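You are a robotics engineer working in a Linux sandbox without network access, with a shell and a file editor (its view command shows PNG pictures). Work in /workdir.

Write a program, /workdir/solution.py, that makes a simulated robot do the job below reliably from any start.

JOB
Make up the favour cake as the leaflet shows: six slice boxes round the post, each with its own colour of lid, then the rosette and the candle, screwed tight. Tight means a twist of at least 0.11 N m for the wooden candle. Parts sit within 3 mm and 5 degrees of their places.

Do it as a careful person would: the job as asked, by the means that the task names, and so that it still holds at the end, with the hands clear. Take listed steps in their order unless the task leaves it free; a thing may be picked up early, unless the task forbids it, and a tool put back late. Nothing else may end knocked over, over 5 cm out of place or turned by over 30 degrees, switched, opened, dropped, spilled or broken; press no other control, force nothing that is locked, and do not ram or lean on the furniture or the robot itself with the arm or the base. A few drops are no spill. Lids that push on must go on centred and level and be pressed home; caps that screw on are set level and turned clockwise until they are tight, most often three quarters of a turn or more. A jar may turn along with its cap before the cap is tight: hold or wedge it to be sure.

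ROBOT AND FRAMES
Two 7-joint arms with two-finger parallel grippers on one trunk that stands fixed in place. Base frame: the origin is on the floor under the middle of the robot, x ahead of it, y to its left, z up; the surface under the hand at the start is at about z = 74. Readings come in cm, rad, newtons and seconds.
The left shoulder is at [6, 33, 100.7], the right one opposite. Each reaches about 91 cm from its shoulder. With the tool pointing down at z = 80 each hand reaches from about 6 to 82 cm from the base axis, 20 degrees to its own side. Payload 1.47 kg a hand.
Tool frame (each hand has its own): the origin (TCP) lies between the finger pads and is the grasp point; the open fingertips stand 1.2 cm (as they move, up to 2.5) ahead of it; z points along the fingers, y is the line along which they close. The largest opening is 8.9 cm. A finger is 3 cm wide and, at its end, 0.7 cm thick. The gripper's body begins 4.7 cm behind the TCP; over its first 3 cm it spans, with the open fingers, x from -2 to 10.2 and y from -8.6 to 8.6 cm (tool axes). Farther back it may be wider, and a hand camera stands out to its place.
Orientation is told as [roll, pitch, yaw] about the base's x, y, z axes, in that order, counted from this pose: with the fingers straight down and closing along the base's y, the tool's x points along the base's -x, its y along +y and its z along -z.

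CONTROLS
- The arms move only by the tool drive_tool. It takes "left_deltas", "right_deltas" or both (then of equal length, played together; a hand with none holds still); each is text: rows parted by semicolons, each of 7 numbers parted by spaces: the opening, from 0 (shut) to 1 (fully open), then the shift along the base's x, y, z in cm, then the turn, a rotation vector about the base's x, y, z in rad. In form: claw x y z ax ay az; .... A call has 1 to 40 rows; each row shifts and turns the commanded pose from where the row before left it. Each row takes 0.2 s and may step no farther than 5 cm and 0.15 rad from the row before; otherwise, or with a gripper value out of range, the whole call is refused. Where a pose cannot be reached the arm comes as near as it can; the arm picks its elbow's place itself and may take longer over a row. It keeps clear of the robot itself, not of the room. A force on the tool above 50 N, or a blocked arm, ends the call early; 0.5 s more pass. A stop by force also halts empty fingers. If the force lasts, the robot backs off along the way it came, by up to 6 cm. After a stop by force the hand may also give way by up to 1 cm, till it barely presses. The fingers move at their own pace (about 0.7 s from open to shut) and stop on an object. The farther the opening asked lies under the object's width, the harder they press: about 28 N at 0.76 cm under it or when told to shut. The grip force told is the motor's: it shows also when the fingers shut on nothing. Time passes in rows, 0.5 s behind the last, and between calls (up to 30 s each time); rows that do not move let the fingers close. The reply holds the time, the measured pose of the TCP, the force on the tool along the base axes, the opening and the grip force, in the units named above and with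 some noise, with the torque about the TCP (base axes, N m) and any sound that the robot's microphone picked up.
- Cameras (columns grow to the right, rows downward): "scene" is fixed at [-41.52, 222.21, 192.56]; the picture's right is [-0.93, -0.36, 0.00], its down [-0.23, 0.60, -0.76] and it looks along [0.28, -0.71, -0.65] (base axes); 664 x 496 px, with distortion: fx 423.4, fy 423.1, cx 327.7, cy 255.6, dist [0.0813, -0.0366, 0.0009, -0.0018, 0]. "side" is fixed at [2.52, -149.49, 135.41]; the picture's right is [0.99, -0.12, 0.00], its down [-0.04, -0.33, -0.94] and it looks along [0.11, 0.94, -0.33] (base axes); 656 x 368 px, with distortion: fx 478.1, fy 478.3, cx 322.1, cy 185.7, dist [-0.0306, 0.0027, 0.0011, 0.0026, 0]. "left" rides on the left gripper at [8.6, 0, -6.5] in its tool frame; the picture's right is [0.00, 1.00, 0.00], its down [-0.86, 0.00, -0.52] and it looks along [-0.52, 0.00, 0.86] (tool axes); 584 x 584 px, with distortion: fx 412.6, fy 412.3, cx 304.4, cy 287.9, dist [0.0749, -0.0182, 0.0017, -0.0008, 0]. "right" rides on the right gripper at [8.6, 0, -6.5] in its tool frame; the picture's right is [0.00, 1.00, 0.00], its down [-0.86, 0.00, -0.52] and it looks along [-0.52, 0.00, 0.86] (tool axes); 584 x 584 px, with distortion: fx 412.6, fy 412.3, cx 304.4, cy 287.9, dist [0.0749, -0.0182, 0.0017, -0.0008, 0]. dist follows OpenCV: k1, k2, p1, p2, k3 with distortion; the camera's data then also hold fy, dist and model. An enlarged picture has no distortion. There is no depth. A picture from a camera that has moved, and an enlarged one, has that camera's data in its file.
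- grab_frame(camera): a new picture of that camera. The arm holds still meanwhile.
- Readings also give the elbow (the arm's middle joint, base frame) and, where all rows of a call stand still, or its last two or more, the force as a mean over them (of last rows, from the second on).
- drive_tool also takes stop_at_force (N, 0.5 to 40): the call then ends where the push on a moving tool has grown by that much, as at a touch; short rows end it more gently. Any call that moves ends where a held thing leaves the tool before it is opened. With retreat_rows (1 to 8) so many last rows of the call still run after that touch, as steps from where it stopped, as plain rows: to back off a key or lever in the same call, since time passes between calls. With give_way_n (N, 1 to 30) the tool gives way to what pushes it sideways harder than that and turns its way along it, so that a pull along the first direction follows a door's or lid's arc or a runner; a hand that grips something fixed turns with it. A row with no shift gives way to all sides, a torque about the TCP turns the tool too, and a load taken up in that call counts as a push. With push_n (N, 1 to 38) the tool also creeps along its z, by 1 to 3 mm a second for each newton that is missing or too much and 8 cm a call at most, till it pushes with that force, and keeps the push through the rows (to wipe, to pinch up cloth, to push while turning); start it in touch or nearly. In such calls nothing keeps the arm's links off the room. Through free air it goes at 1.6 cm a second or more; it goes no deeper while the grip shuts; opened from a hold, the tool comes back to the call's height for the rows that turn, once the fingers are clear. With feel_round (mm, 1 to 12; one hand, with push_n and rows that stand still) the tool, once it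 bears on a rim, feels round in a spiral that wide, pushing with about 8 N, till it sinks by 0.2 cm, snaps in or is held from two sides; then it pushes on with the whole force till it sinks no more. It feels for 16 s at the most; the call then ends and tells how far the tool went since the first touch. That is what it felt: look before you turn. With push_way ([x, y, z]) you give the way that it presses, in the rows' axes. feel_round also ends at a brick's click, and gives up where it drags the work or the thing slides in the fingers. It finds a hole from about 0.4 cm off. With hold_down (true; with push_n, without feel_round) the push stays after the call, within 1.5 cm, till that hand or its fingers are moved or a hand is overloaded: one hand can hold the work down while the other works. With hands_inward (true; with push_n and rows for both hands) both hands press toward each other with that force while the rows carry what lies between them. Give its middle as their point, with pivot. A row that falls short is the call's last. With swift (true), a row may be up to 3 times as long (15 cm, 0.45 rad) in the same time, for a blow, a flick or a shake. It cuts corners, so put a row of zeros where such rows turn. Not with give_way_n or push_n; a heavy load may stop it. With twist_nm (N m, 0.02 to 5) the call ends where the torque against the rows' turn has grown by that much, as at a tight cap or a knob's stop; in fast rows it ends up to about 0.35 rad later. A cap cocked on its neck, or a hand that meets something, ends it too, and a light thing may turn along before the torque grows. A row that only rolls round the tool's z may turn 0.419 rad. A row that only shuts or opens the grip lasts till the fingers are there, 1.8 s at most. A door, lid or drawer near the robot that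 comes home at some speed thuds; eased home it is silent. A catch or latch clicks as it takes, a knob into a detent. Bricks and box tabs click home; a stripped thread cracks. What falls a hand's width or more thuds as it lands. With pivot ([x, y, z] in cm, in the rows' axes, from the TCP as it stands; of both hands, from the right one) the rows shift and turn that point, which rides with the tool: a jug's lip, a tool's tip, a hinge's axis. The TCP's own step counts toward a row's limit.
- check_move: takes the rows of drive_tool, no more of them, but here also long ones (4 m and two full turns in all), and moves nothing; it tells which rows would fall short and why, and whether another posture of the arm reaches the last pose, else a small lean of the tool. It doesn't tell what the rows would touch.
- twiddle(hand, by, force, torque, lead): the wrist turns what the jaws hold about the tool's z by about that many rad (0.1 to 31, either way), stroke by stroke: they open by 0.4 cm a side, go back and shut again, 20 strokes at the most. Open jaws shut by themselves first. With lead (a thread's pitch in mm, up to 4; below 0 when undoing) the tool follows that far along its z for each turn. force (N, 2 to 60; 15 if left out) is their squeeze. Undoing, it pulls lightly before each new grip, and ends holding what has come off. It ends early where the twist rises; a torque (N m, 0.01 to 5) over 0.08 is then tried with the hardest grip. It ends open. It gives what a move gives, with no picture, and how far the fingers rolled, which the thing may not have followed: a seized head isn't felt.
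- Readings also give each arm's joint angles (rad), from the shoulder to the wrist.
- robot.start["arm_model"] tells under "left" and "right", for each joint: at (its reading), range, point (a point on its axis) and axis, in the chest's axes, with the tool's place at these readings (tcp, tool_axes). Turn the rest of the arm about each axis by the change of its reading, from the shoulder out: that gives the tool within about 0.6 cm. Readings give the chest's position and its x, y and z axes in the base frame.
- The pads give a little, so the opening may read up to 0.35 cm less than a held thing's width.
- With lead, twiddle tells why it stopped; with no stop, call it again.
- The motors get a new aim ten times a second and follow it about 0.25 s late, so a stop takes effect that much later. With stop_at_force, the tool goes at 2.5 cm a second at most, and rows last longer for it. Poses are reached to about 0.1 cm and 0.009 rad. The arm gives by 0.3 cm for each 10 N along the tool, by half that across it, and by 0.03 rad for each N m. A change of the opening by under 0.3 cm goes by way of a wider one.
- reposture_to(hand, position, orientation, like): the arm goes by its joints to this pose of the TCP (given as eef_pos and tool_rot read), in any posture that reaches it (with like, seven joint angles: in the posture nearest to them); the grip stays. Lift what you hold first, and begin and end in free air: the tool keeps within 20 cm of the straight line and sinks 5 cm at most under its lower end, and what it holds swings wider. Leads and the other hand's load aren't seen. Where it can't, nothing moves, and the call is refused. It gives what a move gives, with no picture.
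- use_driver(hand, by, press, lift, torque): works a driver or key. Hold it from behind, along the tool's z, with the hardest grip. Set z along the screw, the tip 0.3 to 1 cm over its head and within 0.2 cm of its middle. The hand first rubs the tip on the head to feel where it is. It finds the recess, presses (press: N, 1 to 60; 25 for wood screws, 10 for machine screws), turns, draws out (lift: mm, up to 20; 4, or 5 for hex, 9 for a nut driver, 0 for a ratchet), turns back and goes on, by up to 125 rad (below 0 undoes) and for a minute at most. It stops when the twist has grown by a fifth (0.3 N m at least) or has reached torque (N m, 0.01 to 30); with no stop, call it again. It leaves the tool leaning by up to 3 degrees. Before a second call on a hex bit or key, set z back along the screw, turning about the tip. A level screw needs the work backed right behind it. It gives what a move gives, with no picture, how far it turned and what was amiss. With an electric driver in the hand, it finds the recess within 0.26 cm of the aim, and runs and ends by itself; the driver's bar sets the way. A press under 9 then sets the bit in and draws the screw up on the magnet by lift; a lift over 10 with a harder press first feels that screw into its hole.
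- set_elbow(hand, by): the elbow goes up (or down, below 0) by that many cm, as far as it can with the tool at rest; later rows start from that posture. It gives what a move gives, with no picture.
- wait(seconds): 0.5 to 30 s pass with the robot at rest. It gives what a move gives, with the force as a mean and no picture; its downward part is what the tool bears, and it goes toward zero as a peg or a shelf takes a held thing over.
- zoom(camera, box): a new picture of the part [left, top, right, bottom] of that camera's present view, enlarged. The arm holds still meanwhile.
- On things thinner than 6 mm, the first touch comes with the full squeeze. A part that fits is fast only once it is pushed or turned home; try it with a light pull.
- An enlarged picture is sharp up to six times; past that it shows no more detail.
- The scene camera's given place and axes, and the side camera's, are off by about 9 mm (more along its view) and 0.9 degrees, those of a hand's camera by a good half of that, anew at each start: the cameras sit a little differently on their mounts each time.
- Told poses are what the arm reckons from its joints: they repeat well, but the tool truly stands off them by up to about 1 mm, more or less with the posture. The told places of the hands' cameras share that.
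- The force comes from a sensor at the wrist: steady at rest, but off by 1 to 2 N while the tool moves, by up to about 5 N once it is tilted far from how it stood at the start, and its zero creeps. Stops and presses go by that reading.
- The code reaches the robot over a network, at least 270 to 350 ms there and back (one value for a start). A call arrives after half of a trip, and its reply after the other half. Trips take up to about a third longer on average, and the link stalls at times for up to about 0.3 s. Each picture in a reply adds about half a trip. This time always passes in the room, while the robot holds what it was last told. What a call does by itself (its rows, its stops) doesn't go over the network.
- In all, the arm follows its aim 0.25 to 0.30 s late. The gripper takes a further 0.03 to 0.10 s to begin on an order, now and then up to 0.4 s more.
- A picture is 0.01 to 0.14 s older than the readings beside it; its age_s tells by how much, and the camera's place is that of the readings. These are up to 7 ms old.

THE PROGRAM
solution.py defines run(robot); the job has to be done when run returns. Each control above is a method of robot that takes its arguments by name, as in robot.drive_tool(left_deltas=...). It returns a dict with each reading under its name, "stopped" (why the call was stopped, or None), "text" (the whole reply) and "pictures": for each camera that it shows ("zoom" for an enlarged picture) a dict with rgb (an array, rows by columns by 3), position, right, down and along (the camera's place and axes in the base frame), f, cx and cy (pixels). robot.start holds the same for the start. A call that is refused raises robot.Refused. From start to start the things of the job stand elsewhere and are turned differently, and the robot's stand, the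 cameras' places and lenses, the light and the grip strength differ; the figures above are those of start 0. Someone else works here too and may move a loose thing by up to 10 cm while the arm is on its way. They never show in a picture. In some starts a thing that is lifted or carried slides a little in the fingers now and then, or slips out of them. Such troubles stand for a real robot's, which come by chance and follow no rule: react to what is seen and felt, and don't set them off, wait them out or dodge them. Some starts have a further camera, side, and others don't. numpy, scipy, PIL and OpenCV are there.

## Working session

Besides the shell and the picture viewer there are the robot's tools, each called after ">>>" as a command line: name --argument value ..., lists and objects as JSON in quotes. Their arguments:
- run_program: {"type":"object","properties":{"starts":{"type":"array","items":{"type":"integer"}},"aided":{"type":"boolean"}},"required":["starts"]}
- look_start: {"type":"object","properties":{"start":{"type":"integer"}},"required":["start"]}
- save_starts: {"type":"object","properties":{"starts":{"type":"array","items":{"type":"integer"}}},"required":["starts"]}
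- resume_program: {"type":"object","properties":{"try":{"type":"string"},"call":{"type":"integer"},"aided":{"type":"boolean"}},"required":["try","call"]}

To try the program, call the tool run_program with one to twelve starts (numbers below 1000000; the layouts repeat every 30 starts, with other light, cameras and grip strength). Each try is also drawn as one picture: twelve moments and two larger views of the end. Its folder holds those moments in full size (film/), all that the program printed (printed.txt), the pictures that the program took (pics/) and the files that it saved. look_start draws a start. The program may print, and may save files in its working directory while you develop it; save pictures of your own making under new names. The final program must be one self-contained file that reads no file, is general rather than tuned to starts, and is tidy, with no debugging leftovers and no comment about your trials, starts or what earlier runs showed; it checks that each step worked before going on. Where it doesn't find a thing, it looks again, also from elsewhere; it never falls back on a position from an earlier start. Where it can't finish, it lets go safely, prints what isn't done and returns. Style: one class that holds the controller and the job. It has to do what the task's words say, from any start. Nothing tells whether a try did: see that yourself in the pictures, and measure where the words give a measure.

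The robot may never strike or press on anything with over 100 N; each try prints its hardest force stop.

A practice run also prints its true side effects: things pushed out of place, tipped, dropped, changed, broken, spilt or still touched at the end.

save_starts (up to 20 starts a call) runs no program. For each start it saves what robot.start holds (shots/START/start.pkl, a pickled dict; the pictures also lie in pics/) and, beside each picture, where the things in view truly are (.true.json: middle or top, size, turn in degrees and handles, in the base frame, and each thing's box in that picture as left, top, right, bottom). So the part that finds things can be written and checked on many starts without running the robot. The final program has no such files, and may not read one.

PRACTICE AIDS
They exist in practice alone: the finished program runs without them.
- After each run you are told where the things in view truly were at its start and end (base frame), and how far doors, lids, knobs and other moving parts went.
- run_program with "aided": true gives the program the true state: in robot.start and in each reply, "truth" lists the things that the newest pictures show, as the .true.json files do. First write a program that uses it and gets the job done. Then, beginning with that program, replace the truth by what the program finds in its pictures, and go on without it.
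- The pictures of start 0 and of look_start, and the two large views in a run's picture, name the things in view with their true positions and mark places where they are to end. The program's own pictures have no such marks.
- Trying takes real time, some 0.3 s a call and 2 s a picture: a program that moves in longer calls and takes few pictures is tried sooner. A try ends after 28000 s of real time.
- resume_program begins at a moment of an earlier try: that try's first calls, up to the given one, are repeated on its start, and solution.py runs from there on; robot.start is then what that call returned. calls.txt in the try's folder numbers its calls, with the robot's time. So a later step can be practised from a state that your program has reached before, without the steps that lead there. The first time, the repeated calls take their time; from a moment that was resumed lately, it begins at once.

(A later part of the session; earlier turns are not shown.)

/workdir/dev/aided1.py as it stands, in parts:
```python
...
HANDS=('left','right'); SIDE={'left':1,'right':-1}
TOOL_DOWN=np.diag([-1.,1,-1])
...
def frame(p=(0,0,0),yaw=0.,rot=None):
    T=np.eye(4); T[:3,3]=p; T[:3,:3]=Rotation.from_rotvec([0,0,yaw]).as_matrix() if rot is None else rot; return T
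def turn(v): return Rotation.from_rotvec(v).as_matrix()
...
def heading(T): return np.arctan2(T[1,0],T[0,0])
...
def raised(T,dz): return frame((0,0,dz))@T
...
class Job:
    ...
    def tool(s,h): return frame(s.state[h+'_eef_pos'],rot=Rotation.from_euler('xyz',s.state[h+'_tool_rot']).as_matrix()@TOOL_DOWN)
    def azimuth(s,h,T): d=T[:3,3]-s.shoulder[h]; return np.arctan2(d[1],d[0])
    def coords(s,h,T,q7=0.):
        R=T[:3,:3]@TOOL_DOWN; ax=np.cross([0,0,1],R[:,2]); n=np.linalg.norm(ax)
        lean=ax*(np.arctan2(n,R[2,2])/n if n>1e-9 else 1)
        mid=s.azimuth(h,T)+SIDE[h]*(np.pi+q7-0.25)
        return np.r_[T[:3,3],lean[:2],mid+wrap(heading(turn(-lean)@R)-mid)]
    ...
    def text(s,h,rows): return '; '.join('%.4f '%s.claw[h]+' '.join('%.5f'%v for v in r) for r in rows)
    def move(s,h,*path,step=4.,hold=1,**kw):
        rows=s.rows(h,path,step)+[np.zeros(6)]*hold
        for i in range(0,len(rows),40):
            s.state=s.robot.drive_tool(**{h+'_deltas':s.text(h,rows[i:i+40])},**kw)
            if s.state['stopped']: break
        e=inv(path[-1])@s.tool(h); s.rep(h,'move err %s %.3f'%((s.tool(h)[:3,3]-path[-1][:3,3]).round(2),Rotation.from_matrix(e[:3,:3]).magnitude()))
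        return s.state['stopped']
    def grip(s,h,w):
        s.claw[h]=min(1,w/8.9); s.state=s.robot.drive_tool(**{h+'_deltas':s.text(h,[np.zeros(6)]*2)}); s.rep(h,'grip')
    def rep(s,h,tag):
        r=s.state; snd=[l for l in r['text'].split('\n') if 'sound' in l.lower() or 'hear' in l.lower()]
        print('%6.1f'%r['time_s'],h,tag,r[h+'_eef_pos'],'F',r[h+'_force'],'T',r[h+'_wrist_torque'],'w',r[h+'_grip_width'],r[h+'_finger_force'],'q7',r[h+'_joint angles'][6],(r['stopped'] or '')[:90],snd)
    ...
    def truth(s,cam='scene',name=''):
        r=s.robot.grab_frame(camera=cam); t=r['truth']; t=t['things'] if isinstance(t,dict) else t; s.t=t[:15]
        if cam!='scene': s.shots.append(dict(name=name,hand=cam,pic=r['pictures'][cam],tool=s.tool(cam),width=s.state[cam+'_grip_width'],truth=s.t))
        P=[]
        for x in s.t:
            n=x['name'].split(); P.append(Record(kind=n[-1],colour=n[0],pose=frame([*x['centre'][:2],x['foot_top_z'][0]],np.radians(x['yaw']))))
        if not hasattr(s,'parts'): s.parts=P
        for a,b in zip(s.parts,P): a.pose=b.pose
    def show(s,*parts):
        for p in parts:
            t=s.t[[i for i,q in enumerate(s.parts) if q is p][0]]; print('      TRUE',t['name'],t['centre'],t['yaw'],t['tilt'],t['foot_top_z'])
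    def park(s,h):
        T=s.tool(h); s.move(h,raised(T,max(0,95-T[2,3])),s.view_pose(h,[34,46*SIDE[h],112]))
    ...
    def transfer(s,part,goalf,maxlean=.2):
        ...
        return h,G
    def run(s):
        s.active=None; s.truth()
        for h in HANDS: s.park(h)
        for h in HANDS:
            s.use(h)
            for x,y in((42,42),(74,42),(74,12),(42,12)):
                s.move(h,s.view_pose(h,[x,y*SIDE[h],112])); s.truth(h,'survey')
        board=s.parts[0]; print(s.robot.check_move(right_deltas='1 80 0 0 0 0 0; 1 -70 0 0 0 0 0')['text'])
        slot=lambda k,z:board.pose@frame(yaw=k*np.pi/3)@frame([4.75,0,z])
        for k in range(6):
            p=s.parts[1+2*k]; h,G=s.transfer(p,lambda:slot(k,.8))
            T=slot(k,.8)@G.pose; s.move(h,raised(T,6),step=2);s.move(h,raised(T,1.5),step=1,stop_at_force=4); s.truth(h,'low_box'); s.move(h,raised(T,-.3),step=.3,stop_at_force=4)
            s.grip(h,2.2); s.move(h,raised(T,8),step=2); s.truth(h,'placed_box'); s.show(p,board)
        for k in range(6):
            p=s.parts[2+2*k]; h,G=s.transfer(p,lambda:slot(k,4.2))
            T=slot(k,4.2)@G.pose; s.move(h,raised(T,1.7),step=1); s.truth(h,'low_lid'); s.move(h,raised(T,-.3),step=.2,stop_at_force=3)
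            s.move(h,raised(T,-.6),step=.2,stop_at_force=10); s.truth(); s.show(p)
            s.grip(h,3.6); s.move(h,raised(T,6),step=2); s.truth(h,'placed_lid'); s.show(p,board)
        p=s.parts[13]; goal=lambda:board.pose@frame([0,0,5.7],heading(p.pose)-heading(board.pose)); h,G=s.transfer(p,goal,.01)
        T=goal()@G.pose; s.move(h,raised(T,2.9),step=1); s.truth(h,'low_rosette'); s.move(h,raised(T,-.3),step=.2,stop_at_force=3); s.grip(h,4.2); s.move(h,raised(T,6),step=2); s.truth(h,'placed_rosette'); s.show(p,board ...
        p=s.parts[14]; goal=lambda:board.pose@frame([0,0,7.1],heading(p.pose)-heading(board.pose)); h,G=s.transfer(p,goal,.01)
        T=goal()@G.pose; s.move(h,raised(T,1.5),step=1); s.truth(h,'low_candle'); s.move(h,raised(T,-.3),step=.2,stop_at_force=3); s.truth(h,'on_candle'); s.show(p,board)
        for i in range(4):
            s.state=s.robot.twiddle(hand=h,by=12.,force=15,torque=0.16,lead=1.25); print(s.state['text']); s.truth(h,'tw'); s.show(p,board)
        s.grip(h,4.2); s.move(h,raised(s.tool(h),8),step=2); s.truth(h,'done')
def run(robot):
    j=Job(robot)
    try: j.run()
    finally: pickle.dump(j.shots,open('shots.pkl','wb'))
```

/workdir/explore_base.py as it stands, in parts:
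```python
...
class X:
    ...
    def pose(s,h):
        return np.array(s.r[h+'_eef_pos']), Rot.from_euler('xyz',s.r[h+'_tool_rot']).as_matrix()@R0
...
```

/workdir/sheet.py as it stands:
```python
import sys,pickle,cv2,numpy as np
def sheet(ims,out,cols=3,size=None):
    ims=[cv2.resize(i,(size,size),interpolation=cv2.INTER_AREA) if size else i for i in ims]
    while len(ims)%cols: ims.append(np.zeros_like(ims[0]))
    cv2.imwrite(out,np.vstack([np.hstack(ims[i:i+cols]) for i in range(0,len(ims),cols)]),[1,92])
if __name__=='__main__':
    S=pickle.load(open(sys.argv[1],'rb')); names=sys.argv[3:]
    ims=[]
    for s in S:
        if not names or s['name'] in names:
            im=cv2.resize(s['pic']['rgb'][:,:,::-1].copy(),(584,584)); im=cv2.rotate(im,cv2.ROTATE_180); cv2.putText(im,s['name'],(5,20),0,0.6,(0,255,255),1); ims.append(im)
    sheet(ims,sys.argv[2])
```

```bash
cd /workdir; python3 -c "
import pickle,cv2
from sheet import sheet
S=pickle.load(open('runs/006_start0/shots.pkl','rb'))
def g(n,k): return [s for s in S if s['name']==n][k]['pic']['rgb'][:,:,::-1].copy()
sheet([g('survey',1),g('survey',2),g('survey',5),g('survey',7),g('low_box',4),g('pre_lid',1),g('low_lid',3),g('low_lid',5),g('low_rosette',0),g('pre_candle',0),g('low_candle',0),g('done',0)],'view/a.jpg',4,440)
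"
```

```text
(no output)
```

View /workdir/view/a.jpg

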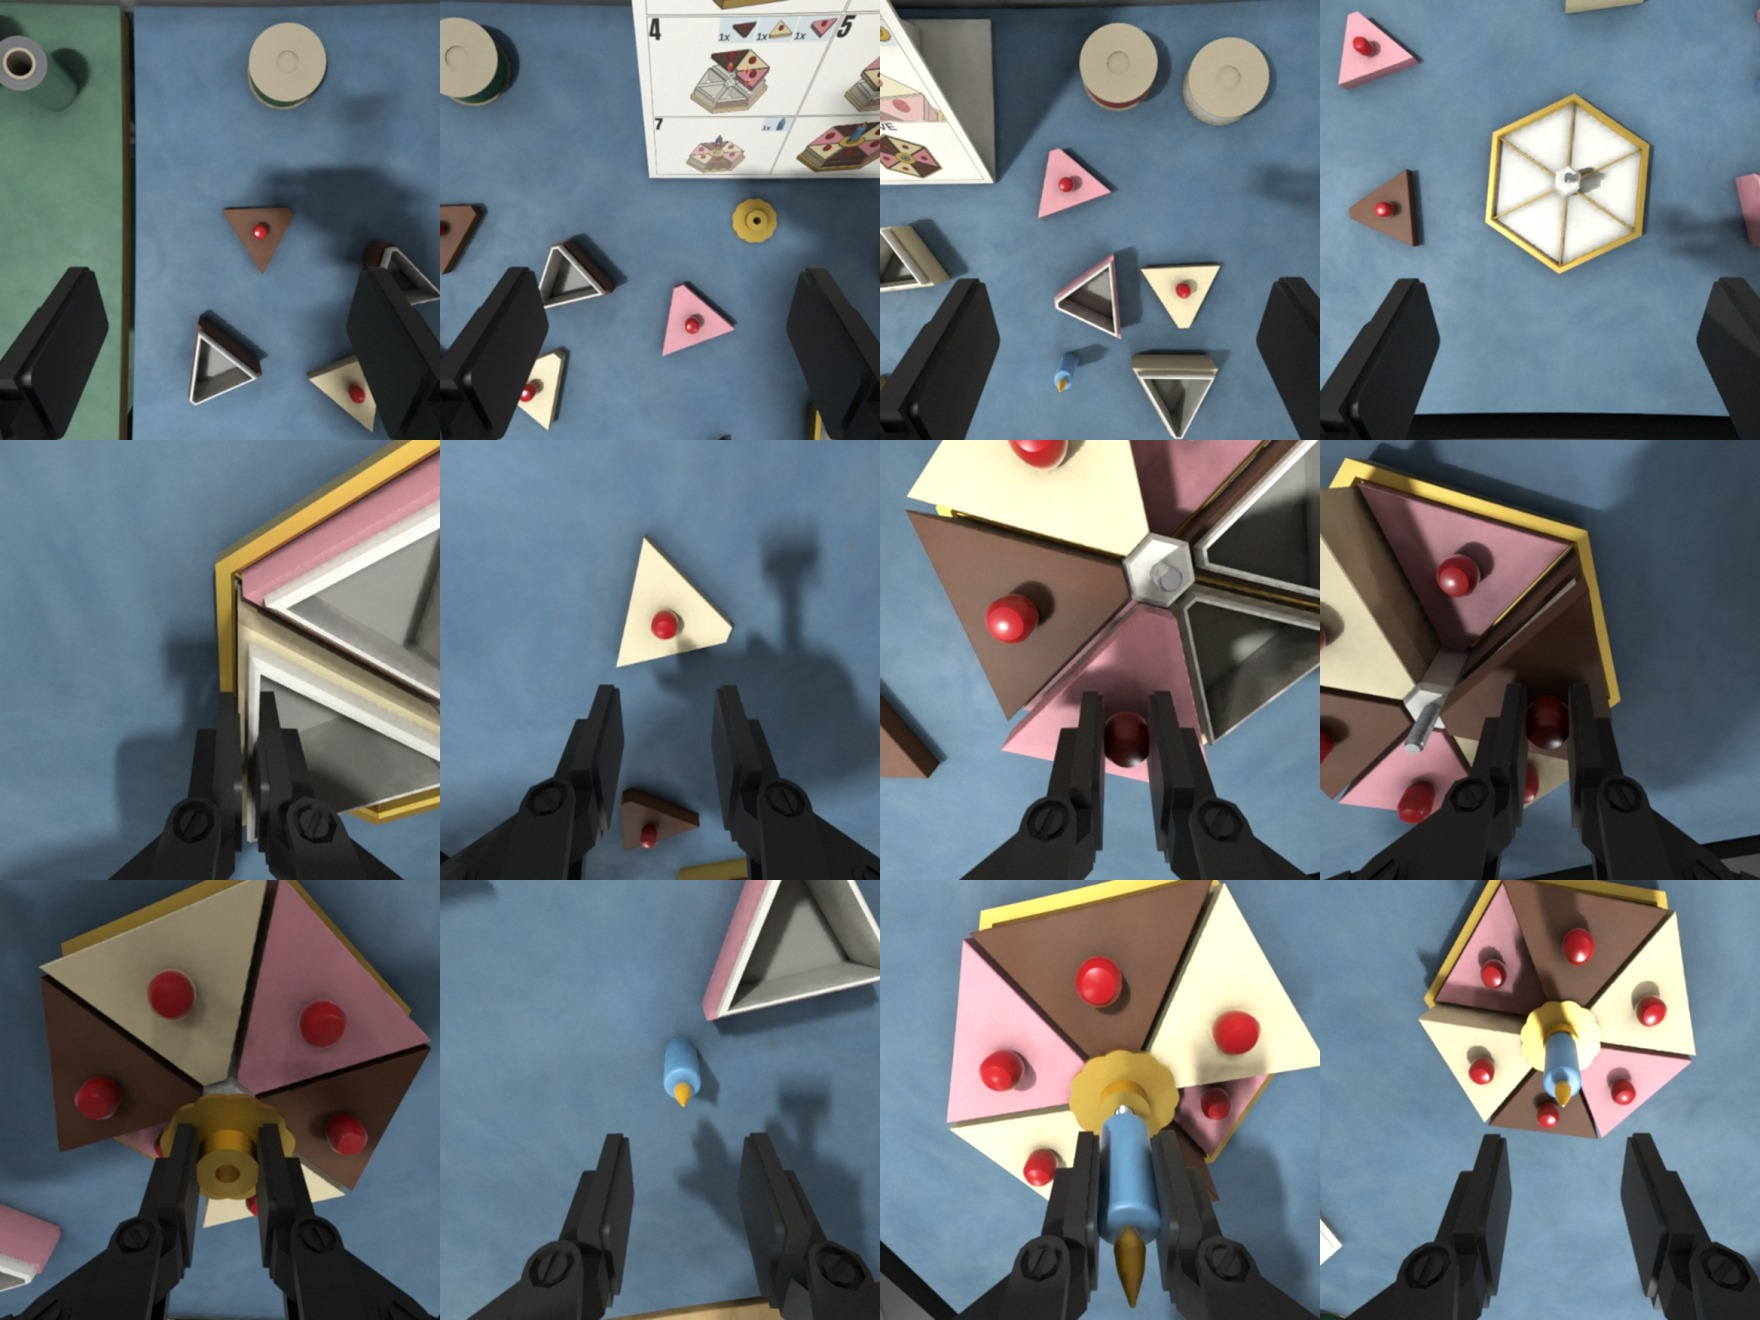

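```bash
cd /workdir; cat > dev/colstat.py <<'E'
import pickle,numpy as np,cv2,matplotlib
E
python3 -c "import matplotlib; print(matplotlib.__version__)"; cat > dev/colstat.py <<'E'
import pickle,numpy as np,cv2
H=np.zeros((400,400)); C=np.zeros((400,400,3))
for s in range(30):
    d=pickle.load(open(f'shots/{s}/start.pkl','rb'))
    for h in('left','right'):
        if (s,h) in((4,'right'),(11,'left'),(18,'left')): continue
        im=cv2.GaussianBlur(d['pictures'][h]['rgb'].astype(np.float32),(0,0),1.2)
        m=(im[...,2]>im[...,0]*1.25)&(im[...,1]>50)
        t=np.median(im[m],0); L=np.log(im+4); f=np.stack([L[...,0]-L[...,1],L[...,2]-L[...,1]],-1); ft=np.median(f[m],0)
        if s%5==0: print(s,h,t.round(),ft.round(2))
        f=f-ft+[-.33,.22]
        g=np.hypot(cv2.Sobel(L[...,1],-1,1,0),cv2.Sobel(L[...,1],-1,0,1))<.25
        ok=g&(im.max(-1)>45); ok[380:]=False
        i=np.clip(((f[ok][:,0]+.8)*150).astype(int),0,399); j=np.clip(((f[ok][:,1]+1.8)*150).astype(int),0,399)
        np.add.at(H,(j,i),1); np.add.at(C,(j,i),im[ok])
img=(C/np.maximum(H,1)[...,None]); img=img/np.maximum(img.max(-1,keepdims=True),1)*np.clip(np.log10(H+1)/2.5,0,1)[...,None]*255
img=cv2.resize(img[...,::-1].astype(np.uint8),None,fx=2,fy=2,interpolation=0)
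for v in np.arange(-1.5,2,.5):
    x=int((v+.8)*300); y=int((v+1.8)*300); cv2.line(img,(x,0),(x,800),(70,70,70)); cv2.line(img,(0,y),(800,y),(70,70,70)); cv2.putText(img,str(v),(x,12),0,.4,(255,255,255)); cv2.putText(img,str(v),(0,y),0,.4,(255,255,255))
cv2.imwrite('view/a.png',img)
E
python3 dev/colstat.py
```

```text
0 left [ 89. 114. 136.] [-0.23  0.16]
0 right [ 91. 116. 137.] [-0.23  0.15]
5 left [ 93. 118. 138.] [-0.22  0.14]
5 right [104. 127. 144.] [-0.18  0.12]
10 left [101. 126. 149.] [-0.21  0.16]
10 right [ 91. 118. 140.] [-0.24  0.16]
15 left [ 86. 111. 129.] [-0.24  0.14]
15 right [ 81. 103. 122.] [-0.23  0.15]
20 left [ 89. 110. 126.] [-0.2   0.13]
20 right [ 97. 122. 141.] [-0.21  0.13]
25 left [108. 134. 159.] [-0.21  0.16]
25 right [ 83. 104. 122.] [-0.2   0.15]Traceback (most recent call last):
  File "<string>", line 1, in <module>
    import matplotlib; print(matplotlib.__version__)
    ^^^^^^^^^^^^^^^^^
ModuleNotFoundError: No module named 'matplotlib'
```

View /workdir/view/a.png

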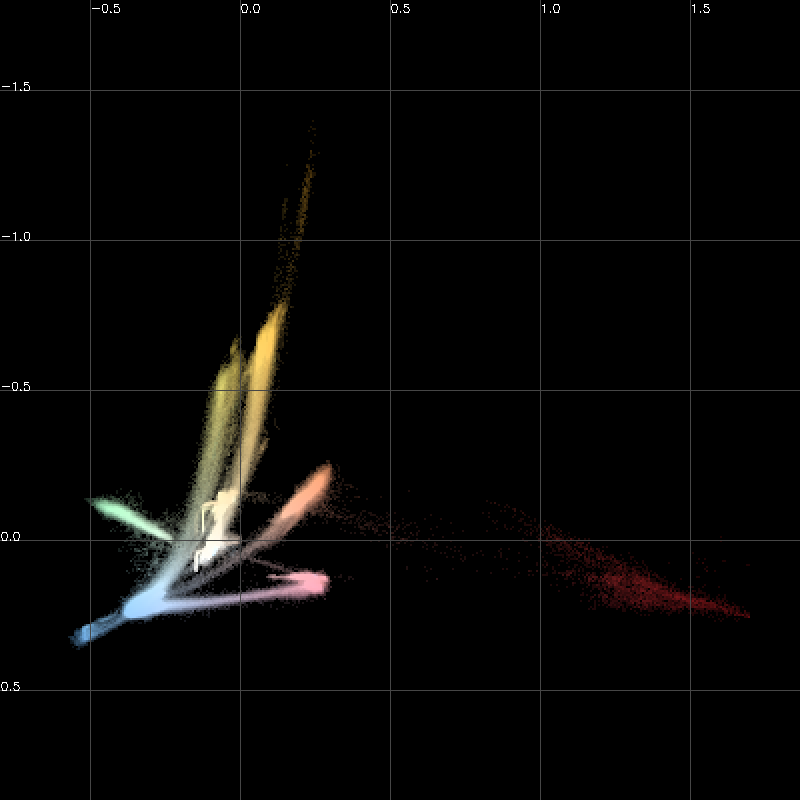

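```bash
cd /workdir; python3 - <<'E'
src=open('dev/aided1.py').read()
a=src.index("    def run(s):"); b=src.index("def run(robot):")
new='''    def roll(s,h,ang,per,**kw):
        n=int(np.ceil(abs(ang)/per)); rows=[np.r_[0,0,0,0,0,ang/n]]*n
        s.state=s.robot.drive_tool(**{h+'_deltas':s.text(h,rows+[np.zeros(6)]*kw.pop('hold',0))},**kw); s.rep(h,'roll %.2f yaw %.3f'%(ang,s.state[h+'_tool_rot'][2]))
        return s.state['stopped']
    def run(s):
        s.active=None; s.truth(); board=s.parts[0]; variant=board.pose[0,3]>45
        for h in HANDS: s.park(h)
        p=s.parts[13]; goal=lambda:board.pose@frame([0,0,5.7],heading(p.pose)-heading(board.pose))
        for i in range(3):
            h,G=s.transfer(p,goal,.2)
            if s.state[h+'_grip_width']>1: break
        T=goal()@G.pose; s.move(h,raised(T,2.9),step=1); s.move(h,raised(T,-.3),step=.4,stop_at_force=3); s.grip(h,4.2); s.move(h,raised(T,6),step=2)
        p=s.parts[14]; goal=lambda:board.pose@frame([0,0,7.1],heading(p.pose)-heading(board.pose))
        for i in range(3):
            h,G=s.transfer(p,goal,.01)
            if s.state[h+'_grip_width']>1: break
        T=goal()@G.pose; s.move(h,raised(T,1.5),step=1); s.move(h,raised(T,-.3),step=.2,stop_at_force=3); s.truth(); s.show(p,board)
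        az=s.azimuth(h,T); top=az+(2*np.pi-.8 if h=='left' else -.3); z=s.tool(h)[2,3]
        for i in range(10):
            s.grip(h,3.0); c=s.coords(h,s.tool(h),s.state[h+'_joint angles'][6]); s.roll(h,top-c[5],.41)
            s.move(h,frame([*board.pose[:2,3],z-.1*i],rot=turn([0,0,top])@TOOL_DOWN)); s.grip(h,0)
            st=s.roll(h,-5.0,.41 if i<6 else .2,twist_nm=.06); s.truth(); s.show(p,board)
            if st: break
        s.grip(h,3.0); c=s.coords(h,s.tool(h),s.state[h+'_joint angles'][6]); s.roll(h,top-c[5],.41)
        s.move(h,frame([*board.pose[:2,3],s.tool(h)[2,3]],rot=turn([0,0,top])@TOOL_DOWN)); s.grip(h,0)
        for i in range(5):
            s.roll(h,-.06,.06,hold=2)
        s.truth(); s.show(p,board)
        for i in range(24):
            s.roll(h,-.06,.06,hold=2,push_n=15 if variant else 25)
            if i%4==3: s.truth(); s.show(p,board)
        print(s.state['text'])
        s.grip(h,4.2); s.move(h,raised(s.tool(h),8),step=2); s.truth(h,'done')
'''
open('solution.py','w').write(src[:a]+new+src[b:])
E
```

```text
(no output)
```

>>> run_program --starts '[3,12]' --aided true

```text
start 3: the program ran to its end; ended at 259 s after 134 calls; force stops 0; side effects: none; picture: runs/007_start3/film.png
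truly, at the start (base frame, cm): cake board middle [39.4, 1.2, 78.0], turned -64.0 degrees; pink slice box middle [63.6, -25.2, 76.2], turned -99.0 degrees; pink slice lid middle [64.4, 12.0, 75.6], turned -20.0 degrees; cream slice box middle [47.8, -36.6, 76.2], turned 179.0 degrees; cream slice lid middle [42.6, 33.0, 75.6], turned -42.0 degrees; brown slice box middle [70.7, 32.7, 76.2], turned 60.0 degrees; brown slice lid middle [58.7, 38.4, 75.6], turned 21.0 degrees; pink slice box middle [61.0, -42.4, 76.2], turned 76.0 degrees; pink slice lid middle [76.1, -32.6, 75.6], turned 42.0 degrees; cream slice box middle [61.3, -13.4, 76.2], turned -20.0 degrees; cream slice lid middle [39.2, -21.1, 75.6], turned -73.0 degrees; brown slice box middle [42.2, 50.7, 76.2], turned -95.0 degrees; brown slice lid middle [53.8, 24.3, 75.6], turned -176.0 degrees; gold rosette middle [72.0, -0.3, 74.7], turned 94.0 degrees; wooden candle middle [61.8, -1.7, 77.3], turned -79.0 degrees
truly, at the end (base frame, cm): cake board middle [39.5, 1.9, 78.0], turned -105.0 degrees; pink slice box middle [63.6, -25.2, 76.2], turned -99.0 degrees; pink slice lid middle [64.4, 12.0, 75.6], turned -20.0 degrees; cream slice box middle [47.8, -36.6, 76.2], turned 179.0 degrees; cream slice lid middle [42.6, 33.0, 75.6], turned -42.0 degrees; brown slice box middle [70.7, 32.7, 76.2], turned 60.0 degrees; brown slice lid middle [58.7, 38.4, 75.6], turned 21.0 degrees; pink slice box middle [61.0, -42.4, 76.2], turned 76.0 degrees; pink slice lid middle [76.1, -32.6, 75.6], turned 42.0 degrees; cream slice box middle [61.3, -13.4, 76.2], turned -20.0 degrees; cream slice lid middle [39.2, -21.1, 75.6], turned -73.0 degrees; brown slice box middle [42.2, 50.7, 76.2], turned -95.0 degrees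; brown slice lid middle [53.8, 24.3, 75.6], turned -176.0 degrees; gold rosette middle [39.5, 1.9, 80.4], turned 53.0 degrees; wooden candle middle [39.5, 1.9, 84.4], turned -144.0 degrees
95 28.0 q7 -1.487  []
      TRUE wooden candle [39.4, 1.8, 84.4] -141.0 0 [81.1, 87.7]
      TRUE cake board [39.4, 1.8, 78.0] -105.0 0 [74.0, 82.1]
 242.9 right roll -0.06 yaw -0.826 [39.64, 1.58, 84.95] F [-2.9, -7.6, 25.1] T [-0.19, 0.19, 0.19] w 2.0 28.0 q7 -1.419  []
 244.3 right roll -0.06 yaw -0.883 [39.6, 1.61, 84.95] F [-3.7, -6.0, 24.9] T [-0.14, 0.2, 0.17] w 2.0 28.4 q7 -1.361  []
 245.9 right roll -0.06 yaw -0.939 [39.59, 1.65, 84.97] F [-4.1, -6.7, 24.1] T [-0.19, 0.11, 0.24] w 2.0 27.6 q7 -1.306  []
 247.4 right roll -0.06 yaw -1.005 [39.57, 1.68, 84.97] F [-4.1, -5.5, 23.4] T [-0.2, 0.19, 0.16] w 2.0 27.5 q7 -1.253  []
      TRUE wooden candle [39.5, 1.9, 84.4] -142.0 0 [81.1, 87.7]
      TRUE cake board [39.5, 1.9, 78.0] -105.0 0 [74.0, 82.1]
 249.3 right roll -0.06 yaw -1.061 [39.53, 1.73, 84.95] F [-4.7, -5.6, 25.1] T [-0.11, 0.27, 0.09] w 1.95 27.9 q7 -1.192  []
 250.7 right roll -0.06 yaw -1.117 [39.52, 1.78, 84.95] F [-4.9, -4.0, 24.6] T [-0.21, 0.19, 0.19] w 1.95 27.7 q7 -1.14  []
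 252.2 right roll -0.06 yaw -1.175 [39.53, 1.76, 84.95] F [-4.1, -4.0, 24.1] T [-0.09, 0.05, 0.22] w 2.0 28.1 q7 -1.087  []
 253.6 right roll -0.06 yaw -1.237 [39.53, 1.74, 84.96] F [-3.8, -4.5, 25.7] T [-0.17, 0.31, 0.2] w 2.0 28.0 q7 -1.023  []
      TRUE wooden candle [39.5, 1.9, 84.4] -144.0 0 [81.1, 87.7]
      TRUE cake board [39.5, 1.9, 78.0] -105.0 0 [74.0, 82.1]
time_s: 253.6
left_eef_pos: [29.9, 46.09, 102.07]
left_tool_rot: [-0.003, 0.546, 3.142]
left_force: [-0.1, -0.4, 0.5]
left_mean force: [-0.15, -0.36, 0.53]
left_wrist_torque: [0.06, 0.07, 0.07]
left_grip_width: 8.89
left_finger_force: 0.2
left_joint angles: [-0.403, -1.222, -0.278, 2.873, 0.023, 1.004, -0.572]
left_elbow: [-18.3, 24.2, 115.49]
right_eef_pos: [39.53, 1.74, 84.96]
right_tool_rot: [0.009, 0.007, -1.237]
right_force: [-3.8, -4.5, 25.7]
right_mean force: [-3.79, -4.51, 25.51]
right_wrist_torque: [-0.17, 0.31, 0.2]
right_grip_width: 2.0
right_finger_force: 28.0
right_joint angles: [0.433, 0.211, 0.379, 2.162, -0.108, 0.775, -1.023]
right_elbow: [15.11, -26.69, 128.31]
right joints allow a turn about the tool's z of: [4.189, -2.618]
chest position: [-0.04, -0.01, 100.7]
chest axes: [[1.0, 0.0, 0.0004], [0.0, 1.0, 0.0001], [-0.0004, -0.0001, 1.0]]
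 256.0 right grip [39.6, 1.76, 84.98] F [0.1, -0.1, 0.3] T [0.01, 0.01, 0.02] w 4.16 0.0 q7 -1.023  []
 258.1 right move err [-0.31 -0.29 -1.47] 0.011 [39.29, 1.47, 91.51] F [-0.2, -0.1, 0.1] T [-0.01, -0.04, 0.0] w 4.16 0.0 q7 -1.063  []

start 12: the program ran to its end; ended at 261 s after 140 calls; force stops 0; side effects: none; picture: runs/007_start12/film.png
truly, at the start (base frame, cm): cake board middle [46.6, 0.3, 78.0], turned -93.0 degrees; pink slice box middle [65.5, -28.7, 76.2], turned -177.0 degrees; pink slice lid middle [60.2, 37.0, 75.6], turned 85.0 degrees; cream slice box middle [77.3, -40.2, 76.2], turned 109.0 degrees; cream slice lid middle [72.5, 39.9, 75.6], turned -170.0 degrees; brown slice box middle [60.6, 20.1, 76.2], turned 2.0 degrees; brown slice lid middle [81.3, 24.4, 75.6], turned 7.0 degrees; pink slice box middle [40.2, -17.4, 76.2], turned 115.0 degrees; pink slice lid middle [67.5, -52.3, 75.6], turned 6.0 degrees; cream slice box middle [68.1, -11.4, 76.2], turned -71.0 degrees; cream slice lid middle [53.1, -27.7, 75.6], turned -56.0 degrees; brown slice box middle [42.0, 35.1, 76.2], turned 35.0 degrees; brown slice lid middle [45.0, 21.9, 75.6], turned -89.0 degrees; gold rosette middle [66.6, 0.3, 74.7], turned 80.0 degrees; wooden candle middle [60.2, 5.1, 77.3], turned -168.0 degrees
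truly, at the end (base frame, cm): cake board middle [46.8, 0.1, 78.0], turned -161.0 degrees; pink slice box middle [65.5, -28.7, 76.2], turned -177.0 degrees; pink slice lid middle [60.2, 37.0, 75.6], turned 85.0 degrees; cream slice box middle [77.3, -40.2, 76.2], turned 109.0 degrees; cream slice lid middle [72.5, 39.9, 75.6], turned -170.0 degrees; brown slice box middle [60.6, 20.1, 76.2], turned 2.0 degrees; brown slice lid middle [81.3, 24.4, 75.6], turned 7.0 degrees; pink slice box middle [40.2, -17.4, 76.2], turned 115.0 degrees; pink slice lid middle [67.5, -52.3, 75.6], turned 6.0 degrees; cream slice box middle [68.1, -11.4, 76.2], turned -71.0 degrees; cream slice lid middle [53.1, -27.7, 75.6], turned -56.0 degrees; brown slice box middle [42.0, 35.1, 76.2], turned 35.0 degrees; brown slice lid middle [45.0, 21.9, 75.6], turned -89.0 degrees; gold rosette middle [46.8, 0.0, 80.4], turned 10.0 degrees; wooden candle middle [46.8, 0.1, 84.4], turned 84.0 degrees; leaflet middle [86.2, -7.5, 87.3], turned -88.0 degrees
.78, 0.16, 85.04] F [-0.7, 1.9, 14.8] T [0.18, 0.04, 0.13] w 1.96 28.0 q7 1.164  []
      TRUE wooden candle [46.8, 0.1, 84.4] 87.0 0 [81.1, 87.7]
      TRUE cake board [46.8, 0.1, 78.0] -161.0 0 [74.0, 82.1]
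 244.9 left roll -0.06 yaw -2.793 [46.81, 0.18, 85.03] F [-2.2, 1.4, 14.8] T [0.14, 0.03, 0.15] w 2.0 27.8 q7 1.108  []
 246.4 left roll -0.06 yaw -2.853 [46.81, 0.18, 85.03] F [-0.6, 1.6, 14.4] T [0.1, 0.12, 0.16] w 2.0 28.0 q7 1.049  []
 247.9 left roll -0.06 yaw -2.916 [46.83, 0.17, 85.02] F [-1.5, 3.0, 16.5] T [0.11, 0.03, 0.15] w 2.0 27.8 q7 0.995  []
 249.4 left roll -0.06 yaw -2.976 [46.86, 0.17, 85.01] F [-0.8, 1.2, 14.1] T [0.13, 0.09, 0.11] w 2.0 27.6 q7 0.935  []
      TRUE wooden candle [46.8, 0.1, 84.4] 86.0 0 [81.1, 87.7]
      TRUE cake board [46.8, 0.1, 78.0] -161.0 0 [74.0, 82.1]
 251.3 left roll -0.06 yaw -3.035 [46.85, 0.16, 85.01] F [-2.7, 2.2, 16.3] T [0.13, 0.07, 0.12] w 1.96 28.0 q7 0.874  []
 252.8 left roll -0.06 yaw -3.094 [46.85, 0.15, 85.0] F [-0.6, 2.1, 14.2] T [0.15, 0.08, 0.17] w 1.96 28.6 q7 0.819  []
 254.4 left roll -0.06 yaw 3.129 [46.86, 0.14, 85.0] F [-1.0, 2.0, 14.5] T [0.12, -0.04, 0.21] w 2.0 28.5 q7 0.768  []
 255.8 left roll -0.06 yaw 3.068 [46.91, 0.08, 85.0] F [-0.9, 1.5, 14.2] T [0.11, 0.01, 0.16] w 2.0 27.9 q7 0.707  []
      TRUE wooden candle [46.8, 0.1, 84.4] 84.0 0 [81.1, 87.7]
      TRUE cake board [46.8, 0.1, 78.0] -161.0 0 [74.0, 82.1]
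time_s: 255.8
left_eef_pos: [46.91, 0.08, 85.0]
left_tool_rot: [0.004, 0.011, 3.068]
left_force: [-0.9, 1.5, 14.2]
left_mean force: [-1.03, 1.49, 14.44]
left_wrist_torque: [0.11, 0.01, 0.16]
left_grip_width: 2.0
left_finger_force: 27.9
left_joint angles: [0.375, 0.333, 0.325, 1.99, -0.147, 0.831, 0.707]
left_elbow: [18.7, 26.19, 126.79]
right_eef_pos: [30.06, -46.13, 102.11]
right_tool_rot: [-0.003, 0.544, 3.14]
right_force: [0.2, -0.1, 0.0]
right_mean force: [0.4, -0.17, -0.15]
right_wrist_torque: [-0.02, 0.02, 0.01]
right_grip_width: 8.88
right_finger_force: 0.1
right_joint angles: [-0.059, -1.344, -0.52, 2.852, -0.386, 1.065, -0.23]
right_elbow: [-21.6, -34.02, 111.71]
left joints allow a turn about the tool's z of: [4.363, -2.443]
chest position: [-0.03, -0.02, 100.69]
chest axes: [[1.0, 0.0, 0.0002], [0.0, 1.0, 0.0], [-0.0002, 0.0, 1.0]]
 258.2 left grip [46.9, 0.09, 85.0] F [0.0, -0.2, 0.0] T [0.03, 0.0, 0.0] w 4.16 0.1 q7 0.705  []
 260.5 left move err [-0.4   0.23 -1.04] 0.012 [46.5, 0.32, 91.96] F [0.0, -0.3, 0.0] T [0.05, 0.0, -0.01] w 4.16 0.1 q7 0.667  []
```

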